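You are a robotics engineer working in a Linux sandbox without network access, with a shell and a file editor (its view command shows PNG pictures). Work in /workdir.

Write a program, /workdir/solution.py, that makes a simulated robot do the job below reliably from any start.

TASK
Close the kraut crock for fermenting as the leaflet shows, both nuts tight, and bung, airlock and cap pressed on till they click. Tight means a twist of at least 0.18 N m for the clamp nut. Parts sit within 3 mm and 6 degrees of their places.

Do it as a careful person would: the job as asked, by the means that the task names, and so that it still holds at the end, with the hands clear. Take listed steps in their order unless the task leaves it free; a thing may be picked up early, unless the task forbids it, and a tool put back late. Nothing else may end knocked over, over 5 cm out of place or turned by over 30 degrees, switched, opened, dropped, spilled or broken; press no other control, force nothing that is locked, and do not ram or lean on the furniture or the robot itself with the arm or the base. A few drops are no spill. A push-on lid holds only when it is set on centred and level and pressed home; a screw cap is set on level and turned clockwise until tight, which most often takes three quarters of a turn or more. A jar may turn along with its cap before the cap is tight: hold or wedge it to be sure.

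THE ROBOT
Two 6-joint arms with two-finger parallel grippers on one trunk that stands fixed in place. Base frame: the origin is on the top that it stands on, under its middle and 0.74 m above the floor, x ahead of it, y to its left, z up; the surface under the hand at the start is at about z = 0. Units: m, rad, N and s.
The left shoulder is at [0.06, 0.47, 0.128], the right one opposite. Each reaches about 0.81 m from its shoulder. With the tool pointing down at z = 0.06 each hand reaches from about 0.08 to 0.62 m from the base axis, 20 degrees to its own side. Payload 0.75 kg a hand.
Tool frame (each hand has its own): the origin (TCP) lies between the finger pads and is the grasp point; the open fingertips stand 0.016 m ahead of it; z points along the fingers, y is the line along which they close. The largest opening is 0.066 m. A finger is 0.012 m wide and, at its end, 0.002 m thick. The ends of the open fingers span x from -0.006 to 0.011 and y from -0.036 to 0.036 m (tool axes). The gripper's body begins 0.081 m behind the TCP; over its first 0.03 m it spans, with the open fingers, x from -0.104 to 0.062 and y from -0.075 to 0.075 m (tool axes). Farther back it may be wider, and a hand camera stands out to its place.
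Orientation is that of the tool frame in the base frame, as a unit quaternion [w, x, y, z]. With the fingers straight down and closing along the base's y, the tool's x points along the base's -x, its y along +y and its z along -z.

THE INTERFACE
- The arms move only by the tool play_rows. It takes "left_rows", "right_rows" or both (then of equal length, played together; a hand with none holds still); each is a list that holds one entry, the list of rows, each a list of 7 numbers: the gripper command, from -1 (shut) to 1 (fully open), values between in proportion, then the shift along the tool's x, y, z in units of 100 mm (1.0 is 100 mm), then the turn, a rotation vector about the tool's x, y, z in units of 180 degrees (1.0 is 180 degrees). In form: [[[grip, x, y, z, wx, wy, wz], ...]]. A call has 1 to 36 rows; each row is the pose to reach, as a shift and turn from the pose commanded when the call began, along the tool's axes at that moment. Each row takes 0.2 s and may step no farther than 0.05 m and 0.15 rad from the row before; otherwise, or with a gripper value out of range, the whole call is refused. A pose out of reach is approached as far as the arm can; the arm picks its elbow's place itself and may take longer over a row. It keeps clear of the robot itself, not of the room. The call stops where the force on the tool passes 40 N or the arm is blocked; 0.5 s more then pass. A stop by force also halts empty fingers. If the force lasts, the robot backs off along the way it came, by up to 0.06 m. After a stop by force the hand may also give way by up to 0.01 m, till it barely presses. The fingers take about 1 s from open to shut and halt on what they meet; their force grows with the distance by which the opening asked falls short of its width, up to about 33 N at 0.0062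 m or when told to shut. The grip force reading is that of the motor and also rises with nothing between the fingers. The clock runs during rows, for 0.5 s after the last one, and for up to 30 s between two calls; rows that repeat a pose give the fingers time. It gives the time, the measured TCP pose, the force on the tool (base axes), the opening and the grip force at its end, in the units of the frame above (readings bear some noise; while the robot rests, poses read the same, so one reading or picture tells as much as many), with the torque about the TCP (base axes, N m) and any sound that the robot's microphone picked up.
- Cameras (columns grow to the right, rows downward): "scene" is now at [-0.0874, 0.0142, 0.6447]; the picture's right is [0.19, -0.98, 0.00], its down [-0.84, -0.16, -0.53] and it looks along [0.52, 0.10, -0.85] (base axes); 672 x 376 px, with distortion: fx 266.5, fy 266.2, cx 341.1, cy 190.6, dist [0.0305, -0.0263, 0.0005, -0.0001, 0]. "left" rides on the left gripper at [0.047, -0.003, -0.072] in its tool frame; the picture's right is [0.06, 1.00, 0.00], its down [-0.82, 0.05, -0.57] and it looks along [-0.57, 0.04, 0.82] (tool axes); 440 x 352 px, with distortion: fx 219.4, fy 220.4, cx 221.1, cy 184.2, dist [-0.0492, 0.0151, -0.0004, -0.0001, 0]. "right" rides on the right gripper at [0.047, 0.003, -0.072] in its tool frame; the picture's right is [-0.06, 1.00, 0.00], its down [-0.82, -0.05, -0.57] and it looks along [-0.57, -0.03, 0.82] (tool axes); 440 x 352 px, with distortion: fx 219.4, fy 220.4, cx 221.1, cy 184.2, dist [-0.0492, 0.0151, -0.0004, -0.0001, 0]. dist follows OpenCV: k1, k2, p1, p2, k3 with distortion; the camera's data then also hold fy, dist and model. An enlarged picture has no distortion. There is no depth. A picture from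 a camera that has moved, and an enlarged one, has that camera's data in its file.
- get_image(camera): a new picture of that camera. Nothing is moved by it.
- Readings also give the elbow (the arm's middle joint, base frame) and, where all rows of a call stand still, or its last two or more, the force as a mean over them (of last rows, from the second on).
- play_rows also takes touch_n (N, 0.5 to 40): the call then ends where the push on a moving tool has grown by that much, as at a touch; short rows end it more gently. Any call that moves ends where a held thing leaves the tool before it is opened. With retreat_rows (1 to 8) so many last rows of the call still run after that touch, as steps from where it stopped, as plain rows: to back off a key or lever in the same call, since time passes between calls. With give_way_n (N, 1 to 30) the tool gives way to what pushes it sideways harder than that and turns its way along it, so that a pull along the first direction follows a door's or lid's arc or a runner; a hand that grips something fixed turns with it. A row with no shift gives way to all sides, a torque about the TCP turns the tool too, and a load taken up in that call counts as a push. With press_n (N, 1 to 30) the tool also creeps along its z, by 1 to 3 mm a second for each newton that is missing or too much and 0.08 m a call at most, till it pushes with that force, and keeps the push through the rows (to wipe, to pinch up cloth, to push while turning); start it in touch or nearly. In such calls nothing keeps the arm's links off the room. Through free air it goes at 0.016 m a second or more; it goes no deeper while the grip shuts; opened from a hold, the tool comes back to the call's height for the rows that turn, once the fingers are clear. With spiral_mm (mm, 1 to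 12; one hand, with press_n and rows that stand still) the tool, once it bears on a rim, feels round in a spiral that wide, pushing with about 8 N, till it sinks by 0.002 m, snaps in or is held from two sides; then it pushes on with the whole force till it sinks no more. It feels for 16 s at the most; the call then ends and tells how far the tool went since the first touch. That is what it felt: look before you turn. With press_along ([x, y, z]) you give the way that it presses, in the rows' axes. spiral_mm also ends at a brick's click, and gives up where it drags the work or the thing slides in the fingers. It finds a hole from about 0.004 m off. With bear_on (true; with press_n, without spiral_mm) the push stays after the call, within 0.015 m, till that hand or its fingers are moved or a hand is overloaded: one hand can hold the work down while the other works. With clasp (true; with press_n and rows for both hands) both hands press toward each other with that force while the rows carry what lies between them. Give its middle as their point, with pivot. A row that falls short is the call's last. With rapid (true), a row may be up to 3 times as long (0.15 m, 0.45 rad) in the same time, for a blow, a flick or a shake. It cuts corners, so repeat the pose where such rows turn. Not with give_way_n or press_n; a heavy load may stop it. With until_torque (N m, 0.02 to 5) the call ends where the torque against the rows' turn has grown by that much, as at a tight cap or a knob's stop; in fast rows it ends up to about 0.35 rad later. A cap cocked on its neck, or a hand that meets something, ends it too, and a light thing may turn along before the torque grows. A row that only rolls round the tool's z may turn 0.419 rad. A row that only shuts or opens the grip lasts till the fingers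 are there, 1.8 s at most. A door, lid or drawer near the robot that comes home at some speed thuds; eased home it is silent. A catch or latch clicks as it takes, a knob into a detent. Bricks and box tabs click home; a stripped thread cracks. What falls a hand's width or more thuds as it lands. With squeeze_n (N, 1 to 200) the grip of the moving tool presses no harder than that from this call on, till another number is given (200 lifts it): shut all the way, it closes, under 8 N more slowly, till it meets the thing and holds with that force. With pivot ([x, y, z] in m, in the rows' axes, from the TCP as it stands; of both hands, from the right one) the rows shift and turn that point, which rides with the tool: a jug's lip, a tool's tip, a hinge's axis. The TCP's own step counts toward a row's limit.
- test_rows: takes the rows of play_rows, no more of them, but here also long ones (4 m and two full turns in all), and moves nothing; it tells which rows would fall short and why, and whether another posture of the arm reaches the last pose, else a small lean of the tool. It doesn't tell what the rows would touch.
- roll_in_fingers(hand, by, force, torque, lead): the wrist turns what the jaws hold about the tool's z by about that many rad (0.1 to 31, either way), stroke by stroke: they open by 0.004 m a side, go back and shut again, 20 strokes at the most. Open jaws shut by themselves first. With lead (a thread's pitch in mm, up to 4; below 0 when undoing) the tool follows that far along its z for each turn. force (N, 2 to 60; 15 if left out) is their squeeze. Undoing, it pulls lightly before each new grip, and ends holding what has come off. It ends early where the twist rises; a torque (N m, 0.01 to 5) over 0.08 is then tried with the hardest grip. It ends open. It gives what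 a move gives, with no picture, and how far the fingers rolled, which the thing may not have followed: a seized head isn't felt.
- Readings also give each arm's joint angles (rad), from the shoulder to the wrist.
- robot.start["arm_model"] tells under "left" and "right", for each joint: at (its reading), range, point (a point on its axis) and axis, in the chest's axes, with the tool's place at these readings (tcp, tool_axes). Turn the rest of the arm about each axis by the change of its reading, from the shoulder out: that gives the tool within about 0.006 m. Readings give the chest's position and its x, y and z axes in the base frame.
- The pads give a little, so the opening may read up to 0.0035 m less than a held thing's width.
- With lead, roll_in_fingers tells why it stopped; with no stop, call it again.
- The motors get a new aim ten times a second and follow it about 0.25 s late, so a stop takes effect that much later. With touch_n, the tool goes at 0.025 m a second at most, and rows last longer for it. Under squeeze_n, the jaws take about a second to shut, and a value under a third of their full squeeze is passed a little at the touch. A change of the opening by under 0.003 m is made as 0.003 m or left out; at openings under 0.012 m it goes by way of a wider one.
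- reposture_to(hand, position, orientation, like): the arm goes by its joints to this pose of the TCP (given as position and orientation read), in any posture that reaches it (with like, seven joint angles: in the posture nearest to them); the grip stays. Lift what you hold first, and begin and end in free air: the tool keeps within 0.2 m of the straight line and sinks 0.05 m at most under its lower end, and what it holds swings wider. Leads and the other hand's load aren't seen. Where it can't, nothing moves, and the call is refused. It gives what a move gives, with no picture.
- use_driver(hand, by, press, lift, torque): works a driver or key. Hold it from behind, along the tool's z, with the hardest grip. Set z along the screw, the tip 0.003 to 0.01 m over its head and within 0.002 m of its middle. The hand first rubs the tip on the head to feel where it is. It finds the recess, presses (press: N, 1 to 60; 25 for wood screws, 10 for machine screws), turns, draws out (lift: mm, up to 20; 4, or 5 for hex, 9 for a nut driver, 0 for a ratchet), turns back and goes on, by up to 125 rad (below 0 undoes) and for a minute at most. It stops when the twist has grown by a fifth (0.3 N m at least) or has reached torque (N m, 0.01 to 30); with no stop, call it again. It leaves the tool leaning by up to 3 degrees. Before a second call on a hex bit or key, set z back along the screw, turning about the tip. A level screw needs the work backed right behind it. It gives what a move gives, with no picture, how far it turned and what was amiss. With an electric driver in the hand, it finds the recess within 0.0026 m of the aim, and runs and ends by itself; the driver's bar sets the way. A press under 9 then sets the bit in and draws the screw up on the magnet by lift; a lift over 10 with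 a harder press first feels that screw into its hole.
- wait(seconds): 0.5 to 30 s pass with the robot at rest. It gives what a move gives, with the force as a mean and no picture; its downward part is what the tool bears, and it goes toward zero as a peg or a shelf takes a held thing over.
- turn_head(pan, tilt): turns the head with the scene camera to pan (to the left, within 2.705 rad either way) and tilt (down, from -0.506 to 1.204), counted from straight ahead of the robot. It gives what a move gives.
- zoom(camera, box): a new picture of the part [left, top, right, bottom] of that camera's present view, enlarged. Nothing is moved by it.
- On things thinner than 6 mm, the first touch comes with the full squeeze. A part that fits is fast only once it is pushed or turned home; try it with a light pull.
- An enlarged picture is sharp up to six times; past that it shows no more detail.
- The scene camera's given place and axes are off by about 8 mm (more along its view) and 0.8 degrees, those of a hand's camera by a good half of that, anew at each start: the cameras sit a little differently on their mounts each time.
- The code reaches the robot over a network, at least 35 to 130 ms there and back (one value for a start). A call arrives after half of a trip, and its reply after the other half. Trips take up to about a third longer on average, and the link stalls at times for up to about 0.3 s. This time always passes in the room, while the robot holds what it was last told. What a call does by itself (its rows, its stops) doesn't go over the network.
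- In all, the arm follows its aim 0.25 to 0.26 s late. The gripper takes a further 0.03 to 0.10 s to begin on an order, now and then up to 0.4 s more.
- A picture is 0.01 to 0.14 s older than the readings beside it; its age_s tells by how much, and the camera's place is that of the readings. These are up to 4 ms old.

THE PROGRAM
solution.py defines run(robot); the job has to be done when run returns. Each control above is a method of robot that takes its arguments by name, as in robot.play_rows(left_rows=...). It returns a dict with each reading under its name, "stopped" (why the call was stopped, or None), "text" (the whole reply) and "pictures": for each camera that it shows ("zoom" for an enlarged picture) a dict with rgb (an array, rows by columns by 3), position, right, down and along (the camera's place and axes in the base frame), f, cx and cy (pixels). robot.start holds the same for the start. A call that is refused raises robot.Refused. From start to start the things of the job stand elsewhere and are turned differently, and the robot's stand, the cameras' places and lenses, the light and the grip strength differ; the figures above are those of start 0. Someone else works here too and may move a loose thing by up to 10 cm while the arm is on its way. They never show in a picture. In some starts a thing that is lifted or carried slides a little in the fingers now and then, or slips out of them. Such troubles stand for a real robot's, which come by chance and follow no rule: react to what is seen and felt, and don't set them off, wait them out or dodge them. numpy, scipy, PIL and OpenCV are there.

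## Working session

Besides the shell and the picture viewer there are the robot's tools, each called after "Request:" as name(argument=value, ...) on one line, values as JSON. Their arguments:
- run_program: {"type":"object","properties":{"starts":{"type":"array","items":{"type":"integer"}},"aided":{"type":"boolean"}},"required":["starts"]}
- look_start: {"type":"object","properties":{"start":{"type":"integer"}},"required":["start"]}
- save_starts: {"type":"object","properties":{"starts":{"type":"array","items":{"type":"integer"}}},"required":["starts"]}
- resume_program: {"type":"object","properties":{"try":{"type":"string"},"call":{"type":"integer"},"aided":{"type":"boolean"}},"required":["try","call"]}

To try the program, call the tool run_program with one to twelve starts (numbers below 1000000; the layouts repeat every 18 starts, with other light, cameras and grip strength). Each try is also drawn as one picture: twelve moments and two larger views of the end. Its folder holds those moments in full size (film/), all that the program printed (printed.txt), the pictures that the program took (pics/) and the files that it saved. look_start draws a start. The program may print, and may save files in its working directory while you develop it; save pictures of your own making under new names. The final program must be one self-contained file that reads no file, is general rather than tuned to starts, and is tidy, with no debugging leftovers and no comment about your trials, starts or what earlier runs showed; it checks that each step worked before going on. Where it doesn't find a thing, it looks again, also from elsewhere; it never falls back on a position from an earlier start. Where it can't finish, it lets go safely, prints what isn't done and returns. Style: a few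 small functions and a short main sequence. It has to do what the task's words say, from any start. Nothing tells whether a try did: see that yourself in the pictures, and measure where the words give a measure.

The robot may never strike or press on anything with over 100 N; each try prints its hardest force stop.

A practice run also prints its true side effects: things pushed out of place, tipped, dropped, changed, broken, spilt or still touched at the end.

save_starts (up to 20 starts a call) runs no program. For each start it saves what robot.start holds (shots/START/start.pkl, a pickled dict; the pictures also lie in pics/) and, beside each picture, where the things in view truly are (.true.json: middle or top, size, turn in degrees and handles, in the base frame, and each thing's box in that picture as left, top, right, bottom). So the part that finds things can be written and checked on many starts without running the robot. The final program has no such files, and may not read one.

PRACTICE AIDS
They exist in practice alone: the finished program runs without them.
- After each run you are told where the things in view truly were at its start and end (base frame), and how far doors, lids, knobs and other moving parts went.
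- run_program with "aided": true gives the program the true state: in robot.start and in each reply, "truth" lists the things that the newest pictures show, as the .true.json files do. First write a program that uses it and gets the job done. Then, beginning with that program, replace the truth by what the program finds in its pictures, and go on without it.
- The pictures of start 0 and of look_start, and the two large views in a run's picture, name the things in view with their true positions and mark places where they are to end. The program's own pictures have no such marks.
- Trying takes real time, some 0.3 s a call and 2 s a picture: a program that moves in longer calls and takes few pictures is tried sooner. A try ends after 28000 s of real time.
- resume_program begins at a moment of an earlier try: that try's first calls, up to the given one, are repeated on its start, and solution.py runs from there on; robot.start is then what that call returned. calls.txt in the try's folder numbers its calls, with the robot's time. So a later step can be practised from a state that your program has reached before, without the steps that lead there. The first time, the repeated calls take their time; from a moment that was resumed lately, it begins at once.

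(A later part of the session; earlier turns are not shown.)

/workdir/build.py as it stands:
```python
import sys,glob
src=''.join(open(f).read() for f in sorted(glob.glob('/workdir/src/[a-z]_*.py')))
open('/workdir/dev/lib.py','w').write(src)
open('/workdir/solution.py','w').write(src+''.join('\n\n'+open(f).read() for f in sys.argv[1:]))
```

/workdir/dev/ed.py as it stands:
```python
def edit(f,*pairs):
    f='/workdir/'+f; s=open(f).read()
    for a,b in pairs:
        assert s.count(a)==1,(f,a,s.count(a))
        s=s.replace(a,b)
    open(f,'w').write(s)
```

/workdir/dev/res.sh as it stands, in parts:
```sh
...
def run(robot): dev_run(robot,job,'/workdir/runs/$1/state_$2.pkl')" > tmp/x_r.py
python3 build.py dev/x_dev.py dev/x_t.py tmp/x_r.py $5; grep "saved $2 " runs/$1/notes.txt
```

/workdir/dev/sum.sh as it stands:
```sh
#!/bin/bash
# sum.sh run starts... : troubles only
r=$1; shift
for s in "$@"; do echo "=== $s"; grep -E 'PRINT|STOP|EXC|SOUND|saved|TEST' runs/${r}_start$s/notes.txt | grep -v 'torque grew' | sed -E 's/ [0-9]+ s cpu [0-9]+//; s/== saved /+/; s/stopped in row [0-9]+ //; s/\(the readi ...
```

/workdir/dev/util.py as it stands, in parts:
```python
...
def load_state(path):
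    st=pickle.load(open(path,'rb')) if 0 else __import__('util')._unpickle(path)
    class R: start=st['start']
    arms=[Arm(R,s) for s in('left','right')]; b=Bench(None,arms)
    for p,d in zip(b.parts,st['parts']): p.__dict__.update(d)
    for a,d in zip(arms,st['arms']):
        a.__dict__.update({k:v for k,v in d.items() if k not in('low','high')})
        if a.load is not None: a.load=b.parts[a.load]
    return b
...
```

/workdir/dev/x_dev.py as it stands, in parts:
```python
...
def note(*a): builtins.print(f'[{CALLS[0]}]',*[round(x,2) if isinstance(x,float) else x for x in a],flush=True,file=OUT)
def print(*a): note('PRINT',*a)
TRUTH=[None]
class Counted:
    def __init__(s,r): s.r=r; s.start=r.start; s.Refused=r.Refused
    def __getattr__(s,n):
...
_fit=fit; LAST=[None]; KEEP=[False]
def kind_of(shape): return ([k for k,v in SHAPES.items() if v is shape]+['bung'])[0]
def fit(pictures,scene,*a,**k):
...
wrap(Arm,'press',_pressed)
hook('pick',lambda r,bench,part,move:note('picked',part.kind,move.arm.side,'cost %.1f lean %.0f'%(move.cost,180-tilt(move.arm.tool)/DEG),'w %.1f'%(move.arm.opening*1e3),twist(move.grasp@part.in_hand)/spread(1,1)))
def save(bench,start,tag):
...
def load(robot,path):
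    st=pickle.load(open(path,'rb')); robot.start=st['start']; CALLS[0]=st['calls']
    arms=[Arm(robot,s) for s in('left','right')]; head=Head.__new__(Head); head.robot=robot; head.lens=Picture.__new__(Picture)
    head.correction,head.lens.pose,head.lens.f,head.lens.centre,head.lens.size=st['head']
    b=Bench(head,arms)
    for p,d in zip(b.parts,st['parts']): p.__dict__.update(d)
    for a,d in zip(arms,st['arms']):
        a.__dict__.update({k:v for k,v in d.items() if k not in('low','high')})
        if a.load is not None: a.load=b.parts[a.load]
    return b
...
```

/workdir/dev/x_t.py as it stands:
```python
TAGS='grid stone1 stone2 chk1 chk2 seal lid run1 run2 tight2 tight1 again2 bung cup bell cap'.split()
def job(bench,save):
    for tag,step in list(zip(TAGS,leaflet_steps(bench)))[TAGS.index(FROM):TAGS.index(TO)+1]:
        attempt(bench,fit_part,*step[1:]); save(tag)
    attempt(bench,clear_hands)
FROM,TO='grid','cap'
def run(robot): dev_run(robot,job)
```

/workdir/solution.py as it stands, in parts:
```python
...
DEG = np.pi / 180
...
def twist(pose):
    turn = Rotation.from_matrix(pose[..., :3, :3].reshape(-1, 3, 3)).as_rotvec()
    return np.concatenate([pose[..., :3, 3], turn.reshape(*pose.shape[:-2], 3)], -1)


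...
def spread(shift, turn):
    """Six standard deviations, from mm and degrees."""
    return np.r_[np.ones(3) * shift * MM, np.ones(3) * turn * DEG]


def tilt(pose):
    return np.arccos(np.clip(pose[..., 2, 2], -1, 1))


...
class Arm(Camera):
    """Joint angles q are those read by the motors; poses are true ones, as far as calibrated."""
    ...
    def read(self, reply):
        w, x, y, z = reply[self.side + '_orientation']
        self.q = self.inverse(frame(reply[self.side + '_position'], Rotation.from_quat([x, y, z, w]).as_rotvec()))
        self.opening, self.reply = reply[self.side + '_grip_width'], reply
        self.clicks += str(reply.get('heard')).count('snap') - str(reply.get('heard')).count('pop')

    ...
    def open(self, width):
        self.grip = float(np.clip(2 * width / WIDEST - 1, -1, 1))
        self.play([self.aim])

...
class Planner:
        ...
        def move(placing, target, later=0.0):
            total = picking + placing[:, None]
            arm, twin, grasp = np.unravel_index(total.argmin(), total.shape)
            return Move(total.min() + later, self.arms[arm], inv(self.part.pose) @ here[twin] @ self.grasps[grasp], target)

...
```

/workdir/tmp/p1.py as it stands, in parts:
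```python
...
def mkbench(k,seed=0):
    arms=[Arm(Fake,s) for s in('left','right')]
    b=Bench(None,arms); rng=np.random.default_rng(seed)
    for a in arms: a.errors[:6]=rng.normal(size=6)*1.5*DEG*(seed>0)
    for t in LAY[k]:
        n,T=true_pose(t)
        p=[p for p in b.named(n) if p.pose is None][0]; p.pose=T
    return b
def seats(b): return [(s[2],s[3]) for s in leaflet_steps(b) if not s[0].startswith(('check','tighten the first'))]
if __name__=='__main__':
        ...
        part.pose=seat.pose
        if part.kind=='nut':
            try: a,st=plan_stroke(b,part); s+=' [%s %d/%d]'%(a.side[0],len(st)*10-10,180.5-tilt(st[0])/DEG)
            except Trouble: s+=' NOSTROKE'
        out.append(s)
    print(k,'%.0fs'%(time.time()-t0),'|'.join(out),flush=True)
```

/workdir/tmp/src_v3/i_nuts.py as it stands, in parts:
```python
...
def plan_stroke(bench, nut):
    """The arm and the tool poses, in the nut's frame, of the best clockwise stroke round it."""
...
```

```bash
cd /workdir && python3 - <<'E'
import sys; sys.path.insert(0,'dev')
from ed import edit
edit('dev/x_dev.py',
("def print(*a): note('PRINT',*a)","""def print(*a):
    import sys
    note('PRINT',*a); e=sys.exc_info()[1]
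    if e is not None and not isinstance(e,Trouble): note('EXC',traceback.format_exc()[-700:])"""),
("+['bung'])[0]","+['stone'])[0]"),
("arms=[Arm(robot,s) for s in('left','right')]; head","so=[]; arms=[Arm(robot,s,so) for s in('left','right')]; head"),
("    for p,d in zip(b.parts,st['parts']): p.__dict__.update(d)\n","    for p,d in zip(b.parts,st['parts']): p.__dict__.update(d); p.not_at=p.not_at if isinstance(p.not_at,tuple) else ()\n"),
("if k not in('low','high')})","if k not in('low','high','sounds')})"),
("twist(move.grasp@part.in_hand)/spread(1,1)","twist(move.grasp@part.in_hand)/spread(1,1)"),
)
edit('dev/util.py',("arms=[Arm(R,s) for s","arms=[Arm(R,s,[]) for s"))
edit('tmp/p1.py',("Arm(Fake,s)","Arm(Fake,s,[])"),
("""        if part.kind=='nut':
            try: a,st=plan_stroke(b,part); s+=' [%s %d/%d]'%(a.side[0],len(st)*10-10,180.5-tilt(st[0])/DEG)
            except Trouble: s+=' NOSTROKE'
""",""),
("if not s[0].startswith(('check','tighten the first'))","if not s[0].startswith(('check','tighten'))"))
E
python3 build.py && python3 -m pyflakes solution.py 2>&1 | head; (python3 tmp/p1.py 1 0 1 2 3 4 5 6 7 8 > tmp/o1.txt 2>&1 & python3 tmp/p1.py 1 9 10 11 12 13 14 15 16 17 > tmp/o2.txt 2>&1; wait); cat tmp/o1.txt tmp/o2.txt
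```

```text
python3.13: No module named pyflakes
0 39s gri: l0>0(0.2)|sto: l10>10(0.5)|sto: l0>0(0.9)|sea: l0>0(0.6)|lid: r0>0(2.1) l20>20(1.4)|nut: l20>20(1.7)|nut: l0>0(1.2)|bun: r10>10(2.0) l10>10(0.9)|cup: r28>20(9.0) r50>40(5.7)|bel: l20>20(1.3)|cap: r10>10(2.5) l10>10(1.4)
1 37s gri: l10>10(1.6)|sto: l10>10(2.7) l10>10(1.5)|sto: l20>20(2.6)|sea: l0>0(0.8)|lid: r40>40(5.4) l20>20(1.2)|nut: l10>10(1.0)|nut: l30>30(2.8)|bun: l20>20(1.3)|cup: r0>10(6.7) l50>40(5.4)|bel: r0>0(3.4) l20>20(2.6)|cap: r10>10(3.0) l20>20(2.0)
2 24s gri: l20>20(2.4)|sto: l10>10(0.9)|sto: l0>0(1.0)|sea: l0>0(0.6)|lid: r10>10(2.0) l10>10(0.7)|nut: l10>10(2.2) r10>10(1.0)|nut: l0>0(0.2)|bun: r10>10(2.0) l10>10(0.7)|cup: r11>11(7.0) r50>40(5.4)|bel: l20>20(1.6)|cap: r10>10(3.3) l20>20(2.0)
3 26s gri: l10>10(1.3)|sto: l30>30(4.8) l10>10(2.0)|sto: l10>10(1.2)|sea: l0>0(0.8)|lid: r10>10(1.9) l10>10(0.6)|nut: r30>30(8.0)|nut: l0>0(0.2)|bun: r0>0(1.6) l10>10(0.7)|cup: l15>15(7.0) l50>40(5.4)|bel: r0>0(2.1) l20>20(1.4)|cap: r0>0(2.7) l20>20(1.9)
4 36s gri: l0>0(0.2)|sto: l10>10(0.6)|sto: l20>20(3.4) l10>10(1.1)|sea: l0>0(0.6)|lid: r10>10(2.1) l10>10(0.7)|nut: l20>20(1.8)|nut: r10>10(2.8) l20>20(1.6)|bun: r10>10(1.7) l10>10(0.7)|cup: r0>0(6.2) r50>40(5.4)|bel: r20>20(3.0) l10>10(1.1)|cap: r10>10(2.2) l10>10(1.3)
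5 15s gri: l0>0(3.3) r20>20(2.6)|sto: l0>0(5.9) r20>20(5.2)|sto: l20>20(5.2)|sea: l0>0(3.3) r0>0(2.5)|lid: r30>30(2.6)|nut: r10>10(0.9)|nut: l40>40(4.7)|bun: r30>30(2.7)|cup: r0>0(6.2) r50>40(5.4)|bel: r30>30(3.6)|cap: r30>30(3.4)
6 23s gri: l20>20(2.1)|sto: l10>10(1.3)|sto: l20>20(3.0)|sea: l0>0(0.8)|lid: r10>10(2.1) l20>20(1.2)|nut: l10>10(0.5)|nut: l30>30(2.9)|bun: l20>20(1.3)|cup: r0>0(6.4) l50>40(5.4)|bel: r0>0(3.3) l30>30(2.6)|cap: r0>0(3.9) l30>30(3.2)
7 32s gri: l0>0(0.1)|sto: l10>10(0.6)|sto: l10>10(0.6)|sea: l0>0(0.6)|lid: r0>0(2.7) l20>20(2.0)|nut: l10>10(0.7)|nut: l0>0(0.3)|bun: r10>10(1.1) l0>0(0.2)|cup: l51>40(6.0)|bel: r0>0(0.9) l0>0(0.2)|cap: r10>10(1.7) l0>0(0.7)
8 23s gri: r10>10(1.4)|sto: l0>0(2.0) r10>10(1.1)|sto: l0>0(1.8) r0>0(1.0)|sea: l0>0(1.6) r0>0(0.9)|lid: r10>10(0.4)|nut: r0>0(0.2)|nut: r20>20(2.1)|bun: r10>10(0.5)|cup: r25>15(8.2) r50>40(5.4)|bel: r20>20(1.3)|cap: r20>20(2.4)
9 36s gri: l0>0(0.5)|sto: l10>10(0.9)|sto: l10>10(0.6)|sea: l0>0(0.6)|lid: r10>10(1.8) l10>10(0.4)|nut: l20>20(1.4)|nut: l0>0(0.5)|bun: r40>40(5.6) l10>10(0.5)|cup: r5>5(6.9) l51>40(5.6)|bel: r0>0(2.1) l20>20(1.3)|cap: r10>10(2.0) l10>10(1.0)
10 23s gri: l10>10(1.5) l0>0(0.2)|sto: l10>10(0.6)|sto: l10>10(0.6)|sea: l0>0(0.6)|lid: r0>0(1.3) l10>10(0.6)|nut: r0>0(1.0) l0>0(0.2)|nut: l20>20(1.3)|bun: r10>10(1.5) l0>0(0.2)|cup: r18>15(7.4) l50>40(5.4)|bel: r10>10(1.4) l10>10(0.5)|cap: r0>0(1.7) l10>10(1.0)
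11 20s gri: l30>30(4.0) l0>0(0.1)|sto: l10>10(0.6)|sto: l10>10(0.6)|sea: l0>0(0.6)|lid: r10>10(2.0) l10>10(0.8)|nut: r20>20(2.0)|nut: l0>0(0.2)|bun: l20>20(1.8)|cup: r40>50(6.1)|bel: r0>0(1.4) l10>10(0.5)|cap: r20>20(2.9) l10>10(1.2)
12 31s gri: l20>20(2.0) l0>0(0.2)|sto: l10>10(0.5)|sto: l0>0(0.8)|sea: l0>0(0.6)|lid: r10>10(2.6) l20>20(1.6)|nut: l20>20(1.9)|nut: l0>0(0.2)|bun: r0>0(1.4) l10>10(0.7)|cup: r0>0(7.0) l45>45(6.1)|bel: l10>10(0.6)|cap: r0>0(2.1) l10>10(1.4)
13 20s gri: l10>10(1.3)|sto: l10>10(2.5)|sto: l10>10(1.3)|sea: l0>0(0.9)|lid: r10>10(2.1) l10>10(1.2)|nut: r30>30(3.0)|nut hidden|bung hidden|cup: r5>5(6.5) l50>40(5.4)|bel: r0>0(2.5) l20>20(1.7)|cap: r0>0(2.7) l20>20(1.9)
14 42s gri: l20>20(4.4)|sto: l20>20(2.7)|sto: l10>10(2.8) r10>10(1.4)|sea: l20>20(4.2)|lid: r10>10(0.5)|nut: l30>30(3.0)|nut: r30>30(3.4)|bun: r20>20(1.6)|cup: r20>20(7.5) l50>40(5.4)|bel: r40>40(4.9)|cap: r20>20(2.0)
15 13s gri: r20>20(2.5)|sto: l0>0(3.7) r20>20(2.7)|sto: l10>10(3.3) r10>10(2.3)|sea: l0>0(1.4)|lid: r20>20(1.2)|nut: r0>0(0.3)|nut: r10>10(1.5) l10>10(0.5)|bun: r20>20(1.7)|cup: r46>45(6.4)|bel: r30>30(2.7)|cap: r20>20(2.3)
16 15s gri: l40>40(4.4) r0>0(0.3)|sto: l0>0(1.7) r10>10(0.8)|sto: l0>0(1.8) r10>10(0.8)|sea: l0>0(1.6) r0>0(0.9)|lid: r0>0(0.2)|nut: l0>0(1.1) r0>0(0.3)|nut: r20>20(1.5)|bun: r0>0(0.6)|cup: l48>45(7.0)|bel: r30>30(3.0)|cap: r10>10(1.2)
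17 20s gri: l10>10(1.6)|sto: l10>10(0.8)|sto: l0>0(1.2)|sea: l0>0(0.6)|lid: r20>20(1.3)|nut: r10>10(0.7)|nut: r0>0(2.2) l10>10(1.0)|bun: r20>20(1.3)|cup: r14>10(6.9) r50>40(5.4)|bel: r30>30(2.7)|cap: r20>20(2.6)
```

```bash
cd /workdir && rm -rf runs/030_* runs/031_* runs/032_* runs/033_* runs/035_* ; python3 build.py dev/x_dev.py dev/x_t.py && python3 -c "import ast;ast.parse(open('solution.py').read())"
```

```text
(no output)
```

Request:
run_program(starts=[18,20,28,47,48,33,39,40,41,27,67,35], aided=true)

```text
start 18: the program ran to its end; ended at 2471 s after 1437 calls; force stops 0; side effects: none; picture: runs/038_start18/film.png
truly, at the start (base frame, m): kraut crock middle [0.299, 0.114, 0.075], turned -105.0 degrees; pressing grid middle [0.235, 0.333, 0.019], turned 171.0 degrees; weight stone middle [0.457, 0.386, 0.016], turned -103.0 degrees; weight stone middle [0.472, 0.165, 0.016], turned 37.0 degrees; rubber seal middle [0.405, 0.564, 0.004], turned 166.0 degrees; crock lid middle [0.376, -0.151, 0.013], turned -91.0 degrees; airlock bell middle [0.497, 0.054, 0.015], turned -60.0 degrees; clamp nut middle [0.069, 0.177, 0.008], turned -13.0 degrees; clamp nut middle [0.422, 0.051, 0.008], turned 4.0 degrees; rubber bung middle [0.267, -0.229, 0.012], turned -174.0 degrees; airlock cup middle [0.155, 0.061, 0.017], turned -36.0 degrees; dust cap middle [0.149, -0.288, 0.006], turned -39.0 degrees; airlock holder middle [0.235, -0.07, 0.012], turned -90.0 degrees; kraut crock leaflet middle [0.644, 0.1, 0.133], turned -90.0 degrees
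truly, at the end (base frame, m): kraut crock middle [0.298, 0.115, 0.075], turned -106.0 degrees; pressing grid middle [0.299, 0.114, 0.094], turned 156.0 degrees; weight stone middle [0.27, 0.122, 0.094], turned 73.0 degrees; weight stone middle [0.326, 0.106, 0.094], turned -107.0 degrees; rubber seal middle [0.297, 0.115, 0.119], turned 88.0 degrees; crock lid middle [0.298, 0.114, 0.136], turned -106.0 degrees; airlock bell middle [0.3, 0.113, 0.183], turned -94.0 degrees; clamp nut middle [0.32, 0.192, 0.142], turned -126.0 degrees; clamp nut middle [0.275, 0.038, 0.142], turned -177.0 degrees; rubber bung middle [0.298, 0.114, 0.149], turned 70.0 degrees; airlock cup middle [0.298, 0.114, 0.173], turned -120.0 degrees; dust cap middle [0.298, 0.114, 0.2], turned 30.0 degrees

start 20: the program ran to its end; ended at 3723 s after 1981 calls; force stops 0; side effects: none; picture: runs/038_start20/film.png
truly, at the start (base frame, m): kraut crock middle [0.365, 0.05, 0.075], turned -90.0 degrees; pressing grid middle [0.107, 0.156, 0.019], turned 27.0 degrees; weight stone middle [0.409, 0.253, 0.016], turned -79.0 degrees; weight stone middle [0.306, 0.223, 0.016], turned -101.0 degrees; rubber seal middle [0.479, 0.481, 0.004], turned 24.0 degrees; crock lid middle [0.466, -0.273, 0.013], turned -108.0 degrees; airlock bell middle [0.188, -0.074, 0.015], turned 55.0 degrees; clamp nut middle [0.554, 0.221, 0.008], turned -30.0 degrees; clamp nut middle [0.476, 0.164, 0.008], turned 98.0 degrees; rubber bung middle [0.33, -0.249, 0.012], turned 12.0 degrees; airlock cup middle [0.527, -0.106, 0.017], turned 140.0 degrees; dust cap middle [0.282, -0.421, 0.006], turned 138.0 degrees; airlock holder middle [0.285, -0.12, 0.012], turned -90.0 degrees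; kraut crock leaflet middle [0.694, 0.05, 0.133], turned -90.0 degrees
truly, at the end (base frame, m): kraut crock middle [0.364, 0.043, 0.075], turned -101.0 degrees; weight stone middle [0.335, 0.047, 0.094], turned 79.0 degrees; weight stone middle [0.392, 0.038, 0.094], turned -101.0 degrees; rubber seal middle [0.363, 0.043, 0.119], turned -36.0 degrees; crock lid middle [0.364, 0.043, 0.136], turned 79.0 degrees; airlock bell middle [0.363, 0.043, 0.183], turned 123.0 degrees; clamp nut middle [0.379, 0.122, 0.142], turned 58.0 degrees; clamp nut middle [0.349, -0.035, 0.142], turned -144.0 degrees; rubber bung middle [0.364, 0.043, 0.149], turned 131.0 degrees; airlock cup middle [0.364, 0.043, 0.173], turned 164.0 degrees; dust cap middle [0.364, 0.043, 0.2], turned 158.0 degrees; airlock holder middle [0.285, -0.12, 0.012], turned -90.0 degrees

start 28: the program ran to its end; ended at 3415 s after 1939 calls; force stops 0; side effects: none; picture: runs/038_start28/film.png
truly, at the start (base frame, m): kraut crock middle [0.411, 0.154, 0.075], turned 131.0 degrees; pressing grid middle [0.097, 0.207, 0.019], turned -172.0 degrees; weight stone middle [0.47, 0.336, 0.016], turned -143.0 degrees; weight stone middle [0.343, 0.362, 0.016], turned -1.0 degrees; rubber seal middle [0.36, 0.501, 0.004], turned -28.0 degrees; crock lid middle [0.42, -0.137, 0.013], turned -91.0 degrees; airlock bell middle [0.158, -0.359, 0.015], turned 20.0 degrees; clamp nut middle [0.294, -0.119, 0.008], turned -104.0 degrees; clamp nut middle [0.21, 0.124, 0.008], turned 40.0 degrees; rubber bung middle [0.142, -0.063, 0.012], turned 4.0 degrees; airlock cup middle [0.093, -0.141, 0.017], turned 135.0 degrees; dust cap middle [0.378, -0.304, 0.006], turned -170.0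 degrees; airlock holder middle [0.235, -0.07, 0.012], turned -90.0 degrees; kraut crock leaflet middle [0.652, 0.12, 0.133], turned -90.0 degrees
truly, at the end (base frame, m): kraut crock middle [0.408, 0.153, 0.075], turned 127.0 degrees; weight stone middle [0.387, 0.135, 0.094], turned 126.0 degrees; weight stone middle [0.434, 0.171, 0.094], turned -53.0 degrees; rubber seal middle [0.408, 0.153, 0.119], turned -94.0 degrees; crock lid middle [0.408, 0.153, 0.136], turned -53.0 degrees; airlock bell middle [0.409, 0.151, 0.183], turned 55.0 degrees; clamp nut middle [0.36, 0.217, 0.142], turned -27.0 degrees; clamp nut middle [0.456, 0.089, 0.142], turned -25.0 degrees; rubber bung middle [0.408, 0.153, 0.149], turned -178.0 degrees; airlock cup middle [0.408, 0.153, 0.173], turned 48.0 degrees; dust cap middle [0.408, 0.153, 0.2], turned -176.0 degrees

start 47: the program ran to its end; ended at 3374 s after 1791 calls; force stops 1, the hardest at 40 N; side effects: none; picture: runs/038_start47/film.png
truly, at the start (base frame, m): kraut crock middle [0.358, 0.087, 0.075], turned -86.0 degrees; pressing grid middle [0.499, 0.071, 0.019], turned -180.0 degrees; weight stone middle [0.506, 0.396, 0.016], turned 79.0 degrees; weight stone middle [0.526, 0.25, 0.016], turned 139.0 degrees; rubber seal middle [0.301, 0.437, 0.004], turned 153.0 degrees; crock lid middle [0.475, -0.26, 0.013], turned -9.0 degrees; airlock bell middle [0.202, -0.201, 0.015], turned 110.0 degrees; clamp nut middle [0.348, -0.056, 0.008], turned 121.0 degrees; clamp nut middle [0.244, 0.263, 0.008], turned 34.0 degrees; rubber bung middle [0.245, 0.118, 0.012], turned 169.0 degrees; airlock cup middle [0.193, -0.387, 0.017], turned 31.0 degrees; dust cap middle [0.093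, -0.167, 0.006], turned 165.0 degrees; airlock holder middle [0.285, -0.12, 0.012], turned -90.0 degrees; kraut crock leaflet middle [0.699, 0.032, 0.133], turned -91.0 degrees
truly, at the end (base frame, m): kraut crock middle [0.346, 0.087, 0.075], turned -100.0 degrees; pressing grid middle [0.347, 0.085, 0.094], turned 61.0 degrees; weight stone middle [0.318, 0.091, 0.094], turned 81.0 degrees; weight stone middle [0.376, 0.085, 0.094], turned -100.0 degrees; rubber seal middle [0.347, 0.087, 0.119], turned 83.0 degrees; crock lid middle [0.347, 0.087, 0.136], turned -100.0 degrees; airlock bell middle [0.348, 0.085, 0.183], turned 108.0 degrees; clamp nut middle [0.36, 0.166, 0.142], turned -174.0 degrees; clamp nut middle [0.333, 0.008, 0.142], turned -110.0 degrees; rubber bung middle [0.346, 0.087, 0.148], turned 49.0 degrees; airlock cup middle [0.346, 0.087, 0.173], turned -80.0 degrees; dust cap middle [0.346, 0.087, 0.2], turned -164.0 degrees; airlock holder middle [0.285, -0.12, 0.012], turned -90.0 degrees

start 48: the program ran to its end; ended at 2930 s after 1641 calls; force stops 1, the hardest at 40 N; side effects: none; picture: runs/038_start48/film.png
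truly, at the start (base frame, m): kraut crock middle [0.412, 0.138, 0.075], turned -11.0 degrees; pressing grid middle [0.083, 0.199, 0.019], turned -97.0 degrees; weight stone middle [0.49, 0.441, 0.016], turned 92.0 degrees; weight stone middle [0.347, 0.294, 0.016], turned -26.0 degrees; rubber seal middle [0.283, 0.512, 0.004], turned -49.0 degrees; crock lid middle [0.449, -0.096, 0.013], turned -85.0 degrees; airlock bell middle [0.213, 0.045, 0.015], turned -145.0 degrees; clamp nut middle [0.113, 0.055, 0.008], turned -85.0 degrees; clamp nut middle [0.229, 0.325, 0.008], turned 134.0 degrees; rubber bung middle [0.223, -0.246, 0.012], turned -101.0 degrees; airlock cup middle [0.228, -0.146, 0.017], turned 107.0 degrees; dust cap middle [0.331, -0.198, 0.006], turned 116.0 degrees; airlock holder middle [0.285, -0.02, 0.012], turned -90.0 degrees; kraut crock leaflet middle [0.663, 0.152, 0.133], turned -97.0 degrees
truly, at the end (base frame, m): kraut crock middle [0.414, 0.14, 0.075], turned -14.0 degrees; weight stone middle [0.408, 0.11, 0.094], turned 167.0 degrees; weight stone middle [0.422, 0.167, 0.094], turned -15.0 degrees; rubber seal middle [0.415, 0.14, 0.119], turned -113.0 degrees; crock lid middle [0.415, 0.14, 0.136], turned -15.0 degrees; airlock bell middle [0.415, 0.139, 0.183], turned -72.0 degrees; clamp nut middle [0.492, 0.12, 0.142], turned -62.0 degrees; clamp nut middle [0.337, 0.16, 0.142], turned 80.0 degrees; rubber bung middle [0.415, 0.14, 0.148], turned -131.0 degrees; airlock cup middle [0.415, 0.14, 0.173], turned 54.0 degrees; dust cap middle [0.415, 0.14, 0.2], turned 61.0 degrees

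start 33: the program ran to its end; ended at 3244 s after 1840 calls; force stops 0; side effects: none; picture: runs/038_start33/film.png
truly, at the start (base frame, m): kraut crock middle [0.381, -0.014, 0.075], turned -97.0 degrees; pressing grid middle [0.136, 0.048, 0.019], turned 15.0 degrees; weight stone middle [0.353, 0.156, 0.016], turned 83.0 degrees; weight stone middle [0.504, 0.159, 0.016], turned 49.0 degrees; rubber seal middle [0.424, 0.361, 0.004], turned -63.0 degrees; crock lid middle [0.482, -0.233, 0.013], turned 89.0 degrees; airlock bell middle [0.097, -0.239, 0.015], turned 100.0 degrees; clamp nut middle [0.257, -0.105, 0.008], turned -55.0 degrees; clamp nut middle [0.11, -0.291, 0.008], turned 43.0 degrees; rubber bung middle [0.242, -0.012, 0.012], turned 0.0 degrees; airlock cup middle [0.422, -0.432, 0.017], turned -150.0 degrees; dust cap middle [0.263, -0.346, 0.006], turned -122.0 degrees; airlock holder middle [0.285, -0.22, 0.012], turned -90.0 degrees; kraut crock leaflet middle [0.701, -0.04, 0.133], turned -90.0 degrees
truly, at the end (base frame, m): kraut crock middle [0.386, -0.016, 0.075], turned -95.0 degrees; weight stone middle [0.416, -0.017, 0.094], turned -95.0 degrees; weight stone middle [0.358, -0.015, 0.094], turned 83.0 degrees; rubber seal middle [0.387, -0.016, 0.119], turned -39.0 degrees; crock lid middle [0.387, -0.016, 0.136], turned 85.0 degrees; airlock bell middle [0.388, -0.013, 0.183], turned 67.0 degrees; clamp nut middle [0.379, -0.096, 0.142], turned -115.0 degrees; clamp nut middle [0.393, 0.063, 0.142], turned 16.0 degrees; rubber bung middle [0.387, -0.016, 0.149], turned 30.0 degrees; airlock cup middle [0.387, -0.016, 0.173], turned -93.0 degrees; dust cap middle [0.387, -0.016, 0.2], turned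 39.0 degrees; airlock holder middle [0.285, -0.22, 0.012], turned -90.0 degrees

start 39: the program ran to its end; ended at 1289 s after 828 calls; force stops 0; side effects: none; picture: runs/038_start39/film.png
truly, at the start (base frame, m): kraut crock middle [0.403, 0.069, 0.075], turned -97.0 degrees; pressing grid middle [0.195, 0.205, 0.019], turned 172.0 degrees; weight stone middle [0.527, 0.113, 0.016], turned 83.0 degrees; weight stone middle [0.228, 0.357, 0.016], turned 69.0 degrees; rubber seal middle [0.476, 0.409, 0.004], turned -87.0 degrees; crock lid middle [0.434, -0.217, 0.013], turned 85.0 degrees; airlock bell middle [0.154, -0.252, 0.015], turned -23.0 degrees; clamp nut middle [0.088, -0.082, 0.008], turned -64.0 degrees; clamp nut middle [0.244, -0.011, 0.008], turned -121.0 degrees; rubber bung middle [0.248, -0.343, 0.012], turned 110.0 degrees; airlock cup middle [0.157, -0.074, 0.017], turned -136.0 degrees; dust cap middle [0.249, -0.227, 0.006], turned -59.0 degrees; airlock holder middle [0.285, -0.12, 0.012], turned -90.0 degrees; kraut crock leaflet middle [0.681, 0.006, 0.133], turned -92.0 degrees
truly, at the end (base frame, m): kraut crock middle [0.403, 0.068, 0.075], turned -97.0 degrees; pressing grid middle [0.257, 0.057, 0.019], turned -134.0 degrees; weight stone middle [0.432, 0.063, 0.091], turned -97.0 degrees; weight stone middle [0.235, 0.035, 0.02], turned 135.0 degrees; rubber seal middle [0.476, 0.409, 0.004], turned -87.0 degrees; crock lid middle [0.434, -0.217, 0.013], turned 85.0 degrees; airlock bell middle [0.154, -0.252, 0.015], turned -23.0 degrees; clamp nut middle [0.088, -0.082, 0.008], turned -64.0 degrees; clamp nut middle [0.244, -0.011, 0.008], turned -121.0 degrees; rubber bung middle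 [0.248, -0.343, 0.012], turned 110.0 degrees; airlock cup middle [0.157, -0.074, 0.017], turned -136.0 degrees; dust cap middle [0.249, -0.227, 0.006], turned -59.0 degrees; airlock holder middle [0.285, -0.12, 0.012], turned -90.0 degrees; kraut crock leaflet middle [0.681, 0.006, 0.133], turned -92.0 degrees
EXC Trouble('too many tries')

start 40: the program ran to its end; ended at 3782 s after 2164 calls; force stops 3, the hardest at 50 N; side effects: none; picture: runs/038_start40/film.png
truly, at the start (base frame, m): kraut crock middle [0.329, 0.05, 0.075], turned 158.0 degrees; pressing grid middle [0.234, 0.246, 0.019], turned 35.0 degrees; weight stone middle [0.454, 0.256, 0.016], turned 120.0 degrees; weight stone middle [0.502, 0.06, 0.016], turned -87.0 degrees; rubber seal middle [0.273, 0.46, 0.004], turned 23.0 degrees; crock lid middle [0.431, -0.269, 0.013], turned -85.0 degrees; airlock bell middle [0.505, -0.039, 0.015], turned -140.0 degrees; clamp nut middle [0.126, -0.105, 0.008], turned -167.0 degrees; clamp nut middle [0.139, -0.169, 0.008], turned -48.0 degrees; rubber bung middle [0.403, -0.085, 0.012], turned -113.0 degrees; airlock cup middle [0.23, -0.425, 0.017], turned 87.0 degrees; dust cap middle [0.198, -0.296, 0.006], turned -91.0 degrees; airlock holder middle [0.235, -0.17, 0.012], turned -90.0 degrees; kraut crock leaflet middle [0.644, 0.0, 0.133], turned -90.0 degrees
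truly, at the end (base frame, m): kraut crock middle [0.335, 0.052, 0.075], turned 157.0 degrees; pressing grid middle [0.336, 0.052, 0.094], turned 92.0 degrees; weight stone middle [0.324, 0.023, 0.094], turned 157.0 degrees; weight stone middle [0.346, 0.078, 0.094], turned -23.0 degrees; rubber seal middle [0.336, 0.052, 0.119], turned -37.0 degrees; crock lid middle [0.335, 0.051, 0.136], turned -24.0 degrees; airlock bell middle [0.336, 0.05, 0.183], turned -61.0 degrees; clamp nut middle [0.408, 0.021, 0.142], turned 38.0 degrees; clamp nut middle [0.261, 0.084, 0.142], turned -113.0 degrees; rubber bung middle [0.335, 0.051, 0.149], turned -87.0 degrees; airlock cup middle [0.335, 0.051, 0.173], turned -91.0 degrees; dust cap middle [0.335, 0.051, 0.2], turned -164.0 degrees; airlock holder middle [0.235, -0.17, 0.012], turned -90.0 degrees

start 41: the program ran to its end; ended at 6864 s after 3690 calls; force stops 0; side effects: none; picture: runs/038_start41/film.png
truly, at the start (base frame, m): kraut crock middle [0.448, -0.029, 0.075], turned -152.0 degrees; pressing grid middle [0.196, 0.306, 0.019], turned -97.0 degrees; weight stone middle [0.247, 0.157, 0.016], turned 174.0 degrees; weight stone middle [0.511, 0.144, 0.016], turned -24.0 degrees; rubber seal middle [0.509, 0.304, 0.004], turned -89.0 degrees; crock lid middle [0.463, -0.34, 0.013], turned 81.0 degrees; airlock bell middle [0.23, -0.459, 0.015], turned -45.0 degrees; clamp nut middle [0.288, -0.129, 0.008], turned 90.0 degrees; clamp nut middle [0.274, -0.049, 0.008], turned -69.0 degrees; rubber bung middle [0.208, -0.235, 0.012], turned -151.0 degrees; airlock cup middle [0.363, -0.183, 0.017], turned 113.0 degrees; dust cap middle [0.142, -0.296, 0.006], turned 150.0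 degrees; airlock holder middle [0.285, -0.22, 0.012], turned -90.0 degrees; kraut crock leaflet middle [0.691, -0.022, 0.133], turned -87.0 degrees
truly, at the end (base frame, m): kraut crock middle [0.444, -0.021, 0.075], turned -140.0 degrees; weight stone middle [0.464, -0.043, 0.094], turned -141.0 degrees; weight stone middle [0.426, 0.002, 0.094], turned 41.0 degrees; rubber seal middle [0.444, -0.022, 0.119], turned -89.0 degrees; crock lid middle [0.443, -0.022, 0.136], turned 40.0 degrees; airlock bell middle [0.444, -0.022, 0.183], turned 73.0 degrees; clamp nut middle [0.505, 0.03, 0.142], turned 49.0 degrees; clamp nut middle [0.382, -0.073, 0.142], turned -87.0 degrees; rubber bung middle [0.443, -0.022, 0.149], turned 122.0 degrees; airlock cup middle [0.443, -0.022, 0.173], turned -46.0 degrees; dust cap middle [0.135, -0.299, 0.006], turned 150.0 degrees; airlock holder middle [0.285, -0.22, 0.012], turned -90.0 degrees
EXC Trouble('too many tries')

start 27: the program ran to its end; ended at 2886 s after 1659 calls; force stops 0; side effects: none; picture: runs/038_start27/film.png
truly, at the start (base frame, m): kraut crock middle [0.377, 0.075, 0.075], turned -95.0 degrees; pressing grid middle [0.143, 0.203, 0.019], turned -21.0 degrees; weight stone middle [0.524, 0.157, 0.016], turned 152.0 degrees; weight stone middle [0.516, 0.273, 0.016], turned 169.0 degrees; rubber seal middle [0.478, 0.458, 0.004], turned 78.0 degrees; crock lid middle [0.474, -0.182, 0.013], turned 101.0 degrees; airlock bell middle [0.306, -0.235, 0.015], turned 72.0 degrees; clamp nut middle [0.411, 0.229, 0.008], turned -89.0 degrees; clamp nut middle [0.211, -0.04, 0.008], turned -169.0 degrees; rubber bung middle [0.521, 0.031, 0.012], turned 47.0 degrees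; airlock cup middle [0.162, -0.336, 0.017], turned -154.0 degrees; dust cap middle [0.168, -0.162, 0.006], turned -66.0 degrees; airlock holder middle [0.285, -0.12, 0.012], turned -90.0 degrees; kraut crock leaflet middle [0.694, 0.05, 0.133], turned -90.0 degrees
truly, at the end (base frame, m): kraut crock middle [0.371, 0.121, 0.075], turned -92.0 degrees; weight stone middle [0.401, 0.117, 0.094], turned -93.0 degrees; weight stone middle [0.341, 0.119, 0.094], turned 89.0 degrees; rubber seal middle [0.371, 0.121, 0.119], turned 28.0 degrees; crock lid middle [0.37, 0.122, 0.136], turned -92.0 degrees; airlock bell middle [0.306, -0.235, 0.015], turned 72.0 degrees; clamp nut middle [0.373, 0.201, 0.143], turned -78.0 degrees; clamp nut middle [0.361, 0.057, 0.149], turned -159.0 degrees; rubber bung middle [0.521, 0.031, 0.012], turned 47.0 degrees; airlock cup middle [0.162, -0.336, 0.017], turned -154.0 degrees; dust cap middle [0.168, -0.162, 0.006], turned -66.0 degrees; airlock holder middle [0.285, -0.12, 0.012], turned -90.0 degrees
EXC Trouble('too many tries')

start 67: the program ran to its end; ended at 3165 s after 1737 calls; force stops 0; side effects: none; picture: runs/038_start67/film.png
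truly, at the start (base frame, m): kraut crock middle [0.398, 0.043, 0.075], turned -90.0 degrees; pressing grid middle [0.193, 0.149, 0.019], turned -138.0 degrees; weight stone middle [0.484, 0.233, 0.016], turned 121.0 degrees; weight stone middle [0.456, 0.367, 0.016], turned 156.0 degrees; rubber seal middle [0.268, 0.396, 0.004], turned -8.0 degrees; crock lid middle [0.446, -0.178, 0.013], turned 86.0 degrees; airlock bell middle [0.29, -0.281, 0.015], turned 18.0 degrees; clamp nut middle [0.503, 0.04, 0.008], turned 16.0 degrees; clamp nut middle [0.095, -0.01, 0.008], turned -75.0 degrees; rubber bung middle [0.54, 0.059, 0.012], turned 168.0 degrees; airlock cup middle [0.153, -0.155, 0.017], turned 8.0 degrees; dust cap middle [0.208, -0.325, 0.006], turned 140.0 degrees; airlock holder middle [0.285, -0.12, 0.012], turned -90.0 degrees; kraut crock leaflet middle [0.693, 0.006, 0.133], turned -91.0 degrees
truly, at the end (base frame, m): kraut crock middle [0.403, 0.031, 0.075], turned -105.0 degrees; pressing grid middle [0.404, 0.029, 0.094], turned -133.0 degrees; weight stone middle [0.375, 0.036, 0.094], turned 75.0 degrees; weight stone middle [0.431, 0.021, 0.094], turned -105.0 degrees; rubber seal middle [0.403, 0.03, 0.119], turned 9.0 degrees; crock lid middle [0.403, 0.03, 0.136], turned -105.0 degrees; airlock bell middle [0.404, 0.028, 0.183], turned 62.0 degrees; clamp nut middle [0.382, -0.046, 0.142], turned -124.0 degrees; clamp nut middle [0.423, 0.108, 0.142], turned -69.0 degrees; rubber bung middle [0.403, 0.03, 0.148], turned 175.0 degrees; airlock cup middle [0.403, 0.03, 0.173], turned 68.0 degrees; dust cap middle [0.403, 0.03, 0.2], turned -48.0 degrees; airlock holder middle [0.285, -0.12, 0.012], turned -90.0 degrees

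start 35: the program ran to its end; ended at 2673 s after 1427 calls; force stops 0; side effects: none; picture: runs/038_start35/film.png
truly, at the start (base frame, m): kraut crock middle [0.316, 0.018, 0.075], turned -88.0 degrees; pressing grid middle [0.16, 0.068, 0.019], turned 104.0 degrees; weight stone middle [0.163, 0.331, 0.016], turned 140.0 degrees; weight stone middle [0.469, 0.154, 0.016], turned 51.0 degrees; rubber seal middle [0.441, 0.334, 0.004], turned -132.0 degrees; crock lid middle [0.412, -0.282, 0.013], turned 169.0 degrees; airlock bell middle [0.489, -0.041, 0.015], turned 92.0 degrees; clamp nut middle [0.158, -0.109, 0.008], turned 108.0 degrees; clamp nut middle [0.25, -0.273, 0.008], turned 26.0 degrees; rubber bung middle [0.375, -0.135, 0.012], turned 33.0 degrees; airlock cup middle [0.139, -0.367, 0.017], turned 3.0 degrees; dust cap middle [0.403, -0.428, 0.006], turned -130.0 degrees; kraut crock leaflet middle [0.639, -0.043, 0.133], turned -90.0 degrees; airlock holder middle [0.235, -0.17, 0.012], turned -90.0 degrees
truly, at the end (base frame, m): kraut crock middle [0.318, 0.018, 0.075], turned -87.0 degrees; weight stone middle [0.29, 0.015, 0.094], turned 92.0 degrees; rubber seal middle [0.319, 0.018, 0.119], turned -162.0 degrees; crock lid middle [0.319, 0.019, 0.136], turned -87.0 degrees; airlock bell middle [0.32, 0.02, 0.183], turned 132.0 degrees; clamp nut middle [0.322, -0.062, 0.142], turned 57.0 degrees; clamp nut middle [0.314, 0.098, 0.142], turned -55.0 degrees; rubber bung middle [0.319, 0.019, 0.149], turned 49.0 degrees; airlock cup middle [0.319, 0.019, 0.173], turned -56.0 degrees; dust cap middle [0.319, 0.019, 0.2], turned -77.0 degrees; airlock holder middle [0.235, -0.17, 0.012], turned -90.0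 degrees
```

```bash
cd /workdir; dev/sum.sh 038 18 20 28 47 48 33 40 67 35
```

```text
=== 18
[71] +ready [121] +grid [181] +stone1 [237] +stone2 [251] +chk1 [265] +chk2 [311] +seal [410] +lid [583] +run1 [765] +run2 [926] +tight2 [1078] +tight1 [1127] +again2 [1213] snap [1218] +bung [1291] snap [1298] +cup [1342] +bell [1428] snap [1434] +cap 
=== 20
[75] +ready [129] +grid [186] trying again: the stone does not sit right [202] +stone1 [267] +stone2 [339] +chk1 [354] +chk2 [397] +seal [483] +lid [662] +run1 [1055] +run2 [1226] +tight2 [1395] +tight1 [1451] +again2 [1547] snap [1552] +bung [1692] trying again: the cup does not go in [1765] snap [1766] pop [1785] snap [1787] STOP (left hand): the held thing left the tool [1788] trying again: the arm was held up: (left hand): the held thing left the tool; the comman [1803] +cup [1848] +bell [1973] snap [1978] +cap 
=== 28
[71] +ready [85] trying again: the grid is not where it was [133] STOP (left hand): the held thing left the tool [134] trying again: the arm was held up: (left hand): the held thing left the tool; the command [194] +grid [256] +stone1 [315] trying again: the stone does not sit right [376] +stone2 [446] +chk1 [461] +chk2 [518] +seal [600] +lid [806] +run1 [1200] +run2 [1377] +tight2 [1541] +tight1 [1596] +again2 [1681] snap [1686] +bung [1761] snap [1769] +cup [1846] +bell [1930] snap [1936] +cap 
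=== 47
[71] +ready [154] +grid [231] +stone1 [293] +stone2 [307] +chk1 [321] +chk2 [365] +seal [445] +lid [666] +run1 [1076] +run2 [1255] +tight2 [1432] +tight1 [1491] +again2 [1554] snap [1559] +bung [1599] snap [1606] +cup [1682] +bell [1780] snap [1781] pop [1782] snap [1782] STOP (left hand): the force on the tool passed its limit at 40 N  [1788] +cap 
=== 48
[71] +ready [146] +grid [203] +stone1 [254] +stone2 [269] +chk1 [284] +chk2 [326] +seal [411] +lid [581] +run1 [980] +run2 [1154] +tight2 [1302] +tight1 [1353] +again2 [1443] snap [1443] STOP (left hand): the force on the tool passed its limit at 40 N  [1449] +bung [1493] snap [1494] pop [1496] snap [1500] +cup [1545] +bell [1632] snap [1638] +cap 
=== 33
[71] +ready [124] +grid [184] trying again: the stone does not sit right [200] +stone1 [305] trying again: the stone does not sit right [364] trying again: the stone does not sit right [441] +stone2 [456] +chk1 [472] +chk2 [518] +seal [565] +lid [855] +run1 [1036] +run2 [1348] +tight2 [1507] +tight1 [1557] +again2 [1621] snap [1626] +bung [1668] snap [1675] +cup [1726] +bell [1793] pop [1830] snap [1832] snap [1837] +cap 
=== 40
[71] +ready [127] +grid [186] trying again: the stone does not sit right [255] +stone1 [348] +stone2 [364] +chk1 [380] +chk2 [431] +seal [510] +lid [715] +run1 [745] STOP (right hand): the force on the tool passed its limit at 50 N  [746] trying again: the arm was held up: (right hand): the force on the tool passed its limit a [778] STOP (right hand): the force on the tool passed its limit at 48 N  [779] trying again: the arm was held up: (right hand): the force on the tool passed its limit a [810] STOP (right hand): the force on the tool passed its limit at 46 N  [811] trying again: the arm was held up: (right hand): the force on the tool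 passed its limit a [924] trying again: the nut does not go in [1400] +run2 [1563] +tight2 [1737] +tight1 [1789] +again2 [1878] snap [1883] +bung [1954] snap [1955] pop [1977] snap [1982] +cup [2059] +bell [2155] snap [2161] +cap 
=== 67
[75] +ready [128] +grid [184] +stone1 [246] +stone2 [262] +chk1 [277] +chk2 [328] +seal [415] +lid [625] +run1 [1028] +run2 [1184] +tight2 [1356] +tight1 [1412] +again2 [1478] snap [1483] +bung [1556] snap [1563] +cup [1640] +bell [1712] pop [1713] snap [1728] snap [1734] +cap 
=== 35
[71] +ready [130] +grid [145] trying again: the stone is not where it was [206] +stone1 [270] +stone2 [285] +chk1 [300] +chk2 [352] +seal [405] +lid [614] +run1 [798] +run2 [969] +tight2 [1129] +tight1 [1180] +again2 [1251] snap [1257] +bung [1310] snap [1317] +cup [1360] +bell [1418] snap [1424] +cap 
```

```bash
cd /workdir && dev/sum.sh 038 39 41 27
```

```text
=== 39
[81] +ready [136] +grid [194] +stone1 [287] trying again: the stone does not sit right [378] trying again: the stone does not sit right [413] STOP (left hand): the held thing left the tool [414] trying again: the arm was held up: (left hand): the held thing left the tool; the command [455] trying again: the stone is not seen at the crock [487] trying again: the stone is not where it was [544] +stone2 [571] trying again: missed the stone [595] trying again: missed the stone [619] trying again: missed the stone [644] trying again: missed the stone [666] trying again: missed the stone [687] trying again: missed the stone [711] trying again: missed the stone [734] trying again: missed the stone [758] trying again: missed the stone [785] trying again: missed the stone [806] trying again: missed the stone [828] trying again: missed the stone [828] EXC (Trouble('too many tries'), ['attempt']) [828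] +exc 
=== 41
[71] +ready [151] +grid [245] +stone1 [265] STOP (left hand): the held thing left the tool [266] trying again: the arm was held up: (left hand): the held thing left the tool; the command [294] STOP (left hand): the held thing left the tool [295] trying again: the arm was held up: (left hand): the held thing left the tool; the command [453] trying again: the stone does not sit right [641] trying again: the stone does not sit right [835] +stone2 [936] +chk1 [1083] trying again: the stone does not sit right [1112] STOP (right hand): the held thing left the tool [1113] trying again: the arm was held up: (right hand): the held thing left the tool; the comma [1135] +chk2 [1294] trying again: the seal does not go in [1434] trying again: the seal does not go in [1583] trying again: the seal does not go in [1698] +seal [1749] +lid [2341] +run1 [2631] +run2 [2800] +tight2 [3014] +tight1 [3067] +again2 [3125] snap [3130] +bung [3185] trying again: the cup has shifted too far in the fingers [3296] snap [3304] +cup [3355] +bell [3381] trying again: missed the cap [3410] trying again: missed the cap [3437] trying again: it found no way there; nothing moved [3437] EXC ation=np.roll(Rotation.from_matrix(pose[:3, :3]).as_quat(), 1).tolist(), [3465] trying again: missed the cap [3491] trying again: it found no way there; nothing moved [3491] EXC ation=np.roll(Rotation.from_matrix(pose[:3, :3]).as_quat(), 1).tolist(), [3517] trying again: it found no way there; nothing moved [3517] EXC ation=np.roll(Rotation.from_matrix(pose[:3, :3]).as_quat(), 1).tolist(), [3545] trying again: missed the cap [3574] trying again: missed the cap [3603] trying again: missed the cap [3632] trying again: missed the cap [3661] trying again: missed the cap [3690] trying again: missed the cap [3690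] EXC (Trouble('too many tries'), ['attempt']) [3690] +exc 
=== 27
[72] +ready [125] +grid [194] trying again: the stone does not sit right [248] +stone1 [307] +stone2 [322] +chk1 [336] +chk2 [403] +seal [484] +lid [611] trying again: the nut does not go in [835] +run1 [907] trying again: the nut is not seen at the crock [979] trying again: the nut is not to be found [1047] trying again: the nut is not to be found [1115] trying again: the nut is not to be found [1183] trying again: the nut is not to be found [1251] trying again: the nut is not to be found [1319] trying again: the nut is not to be found [1387] trying again: the nut is not to be found [1455] trying again: the nut is not to be found [1523] trying again: the nut is not to be found [1591] trying again: the nut is not to be found [1659] trying again: the nut is not to be found [1659] EXC (Trouble('too many tries'), ['attempt']) [1659] +exc 
```

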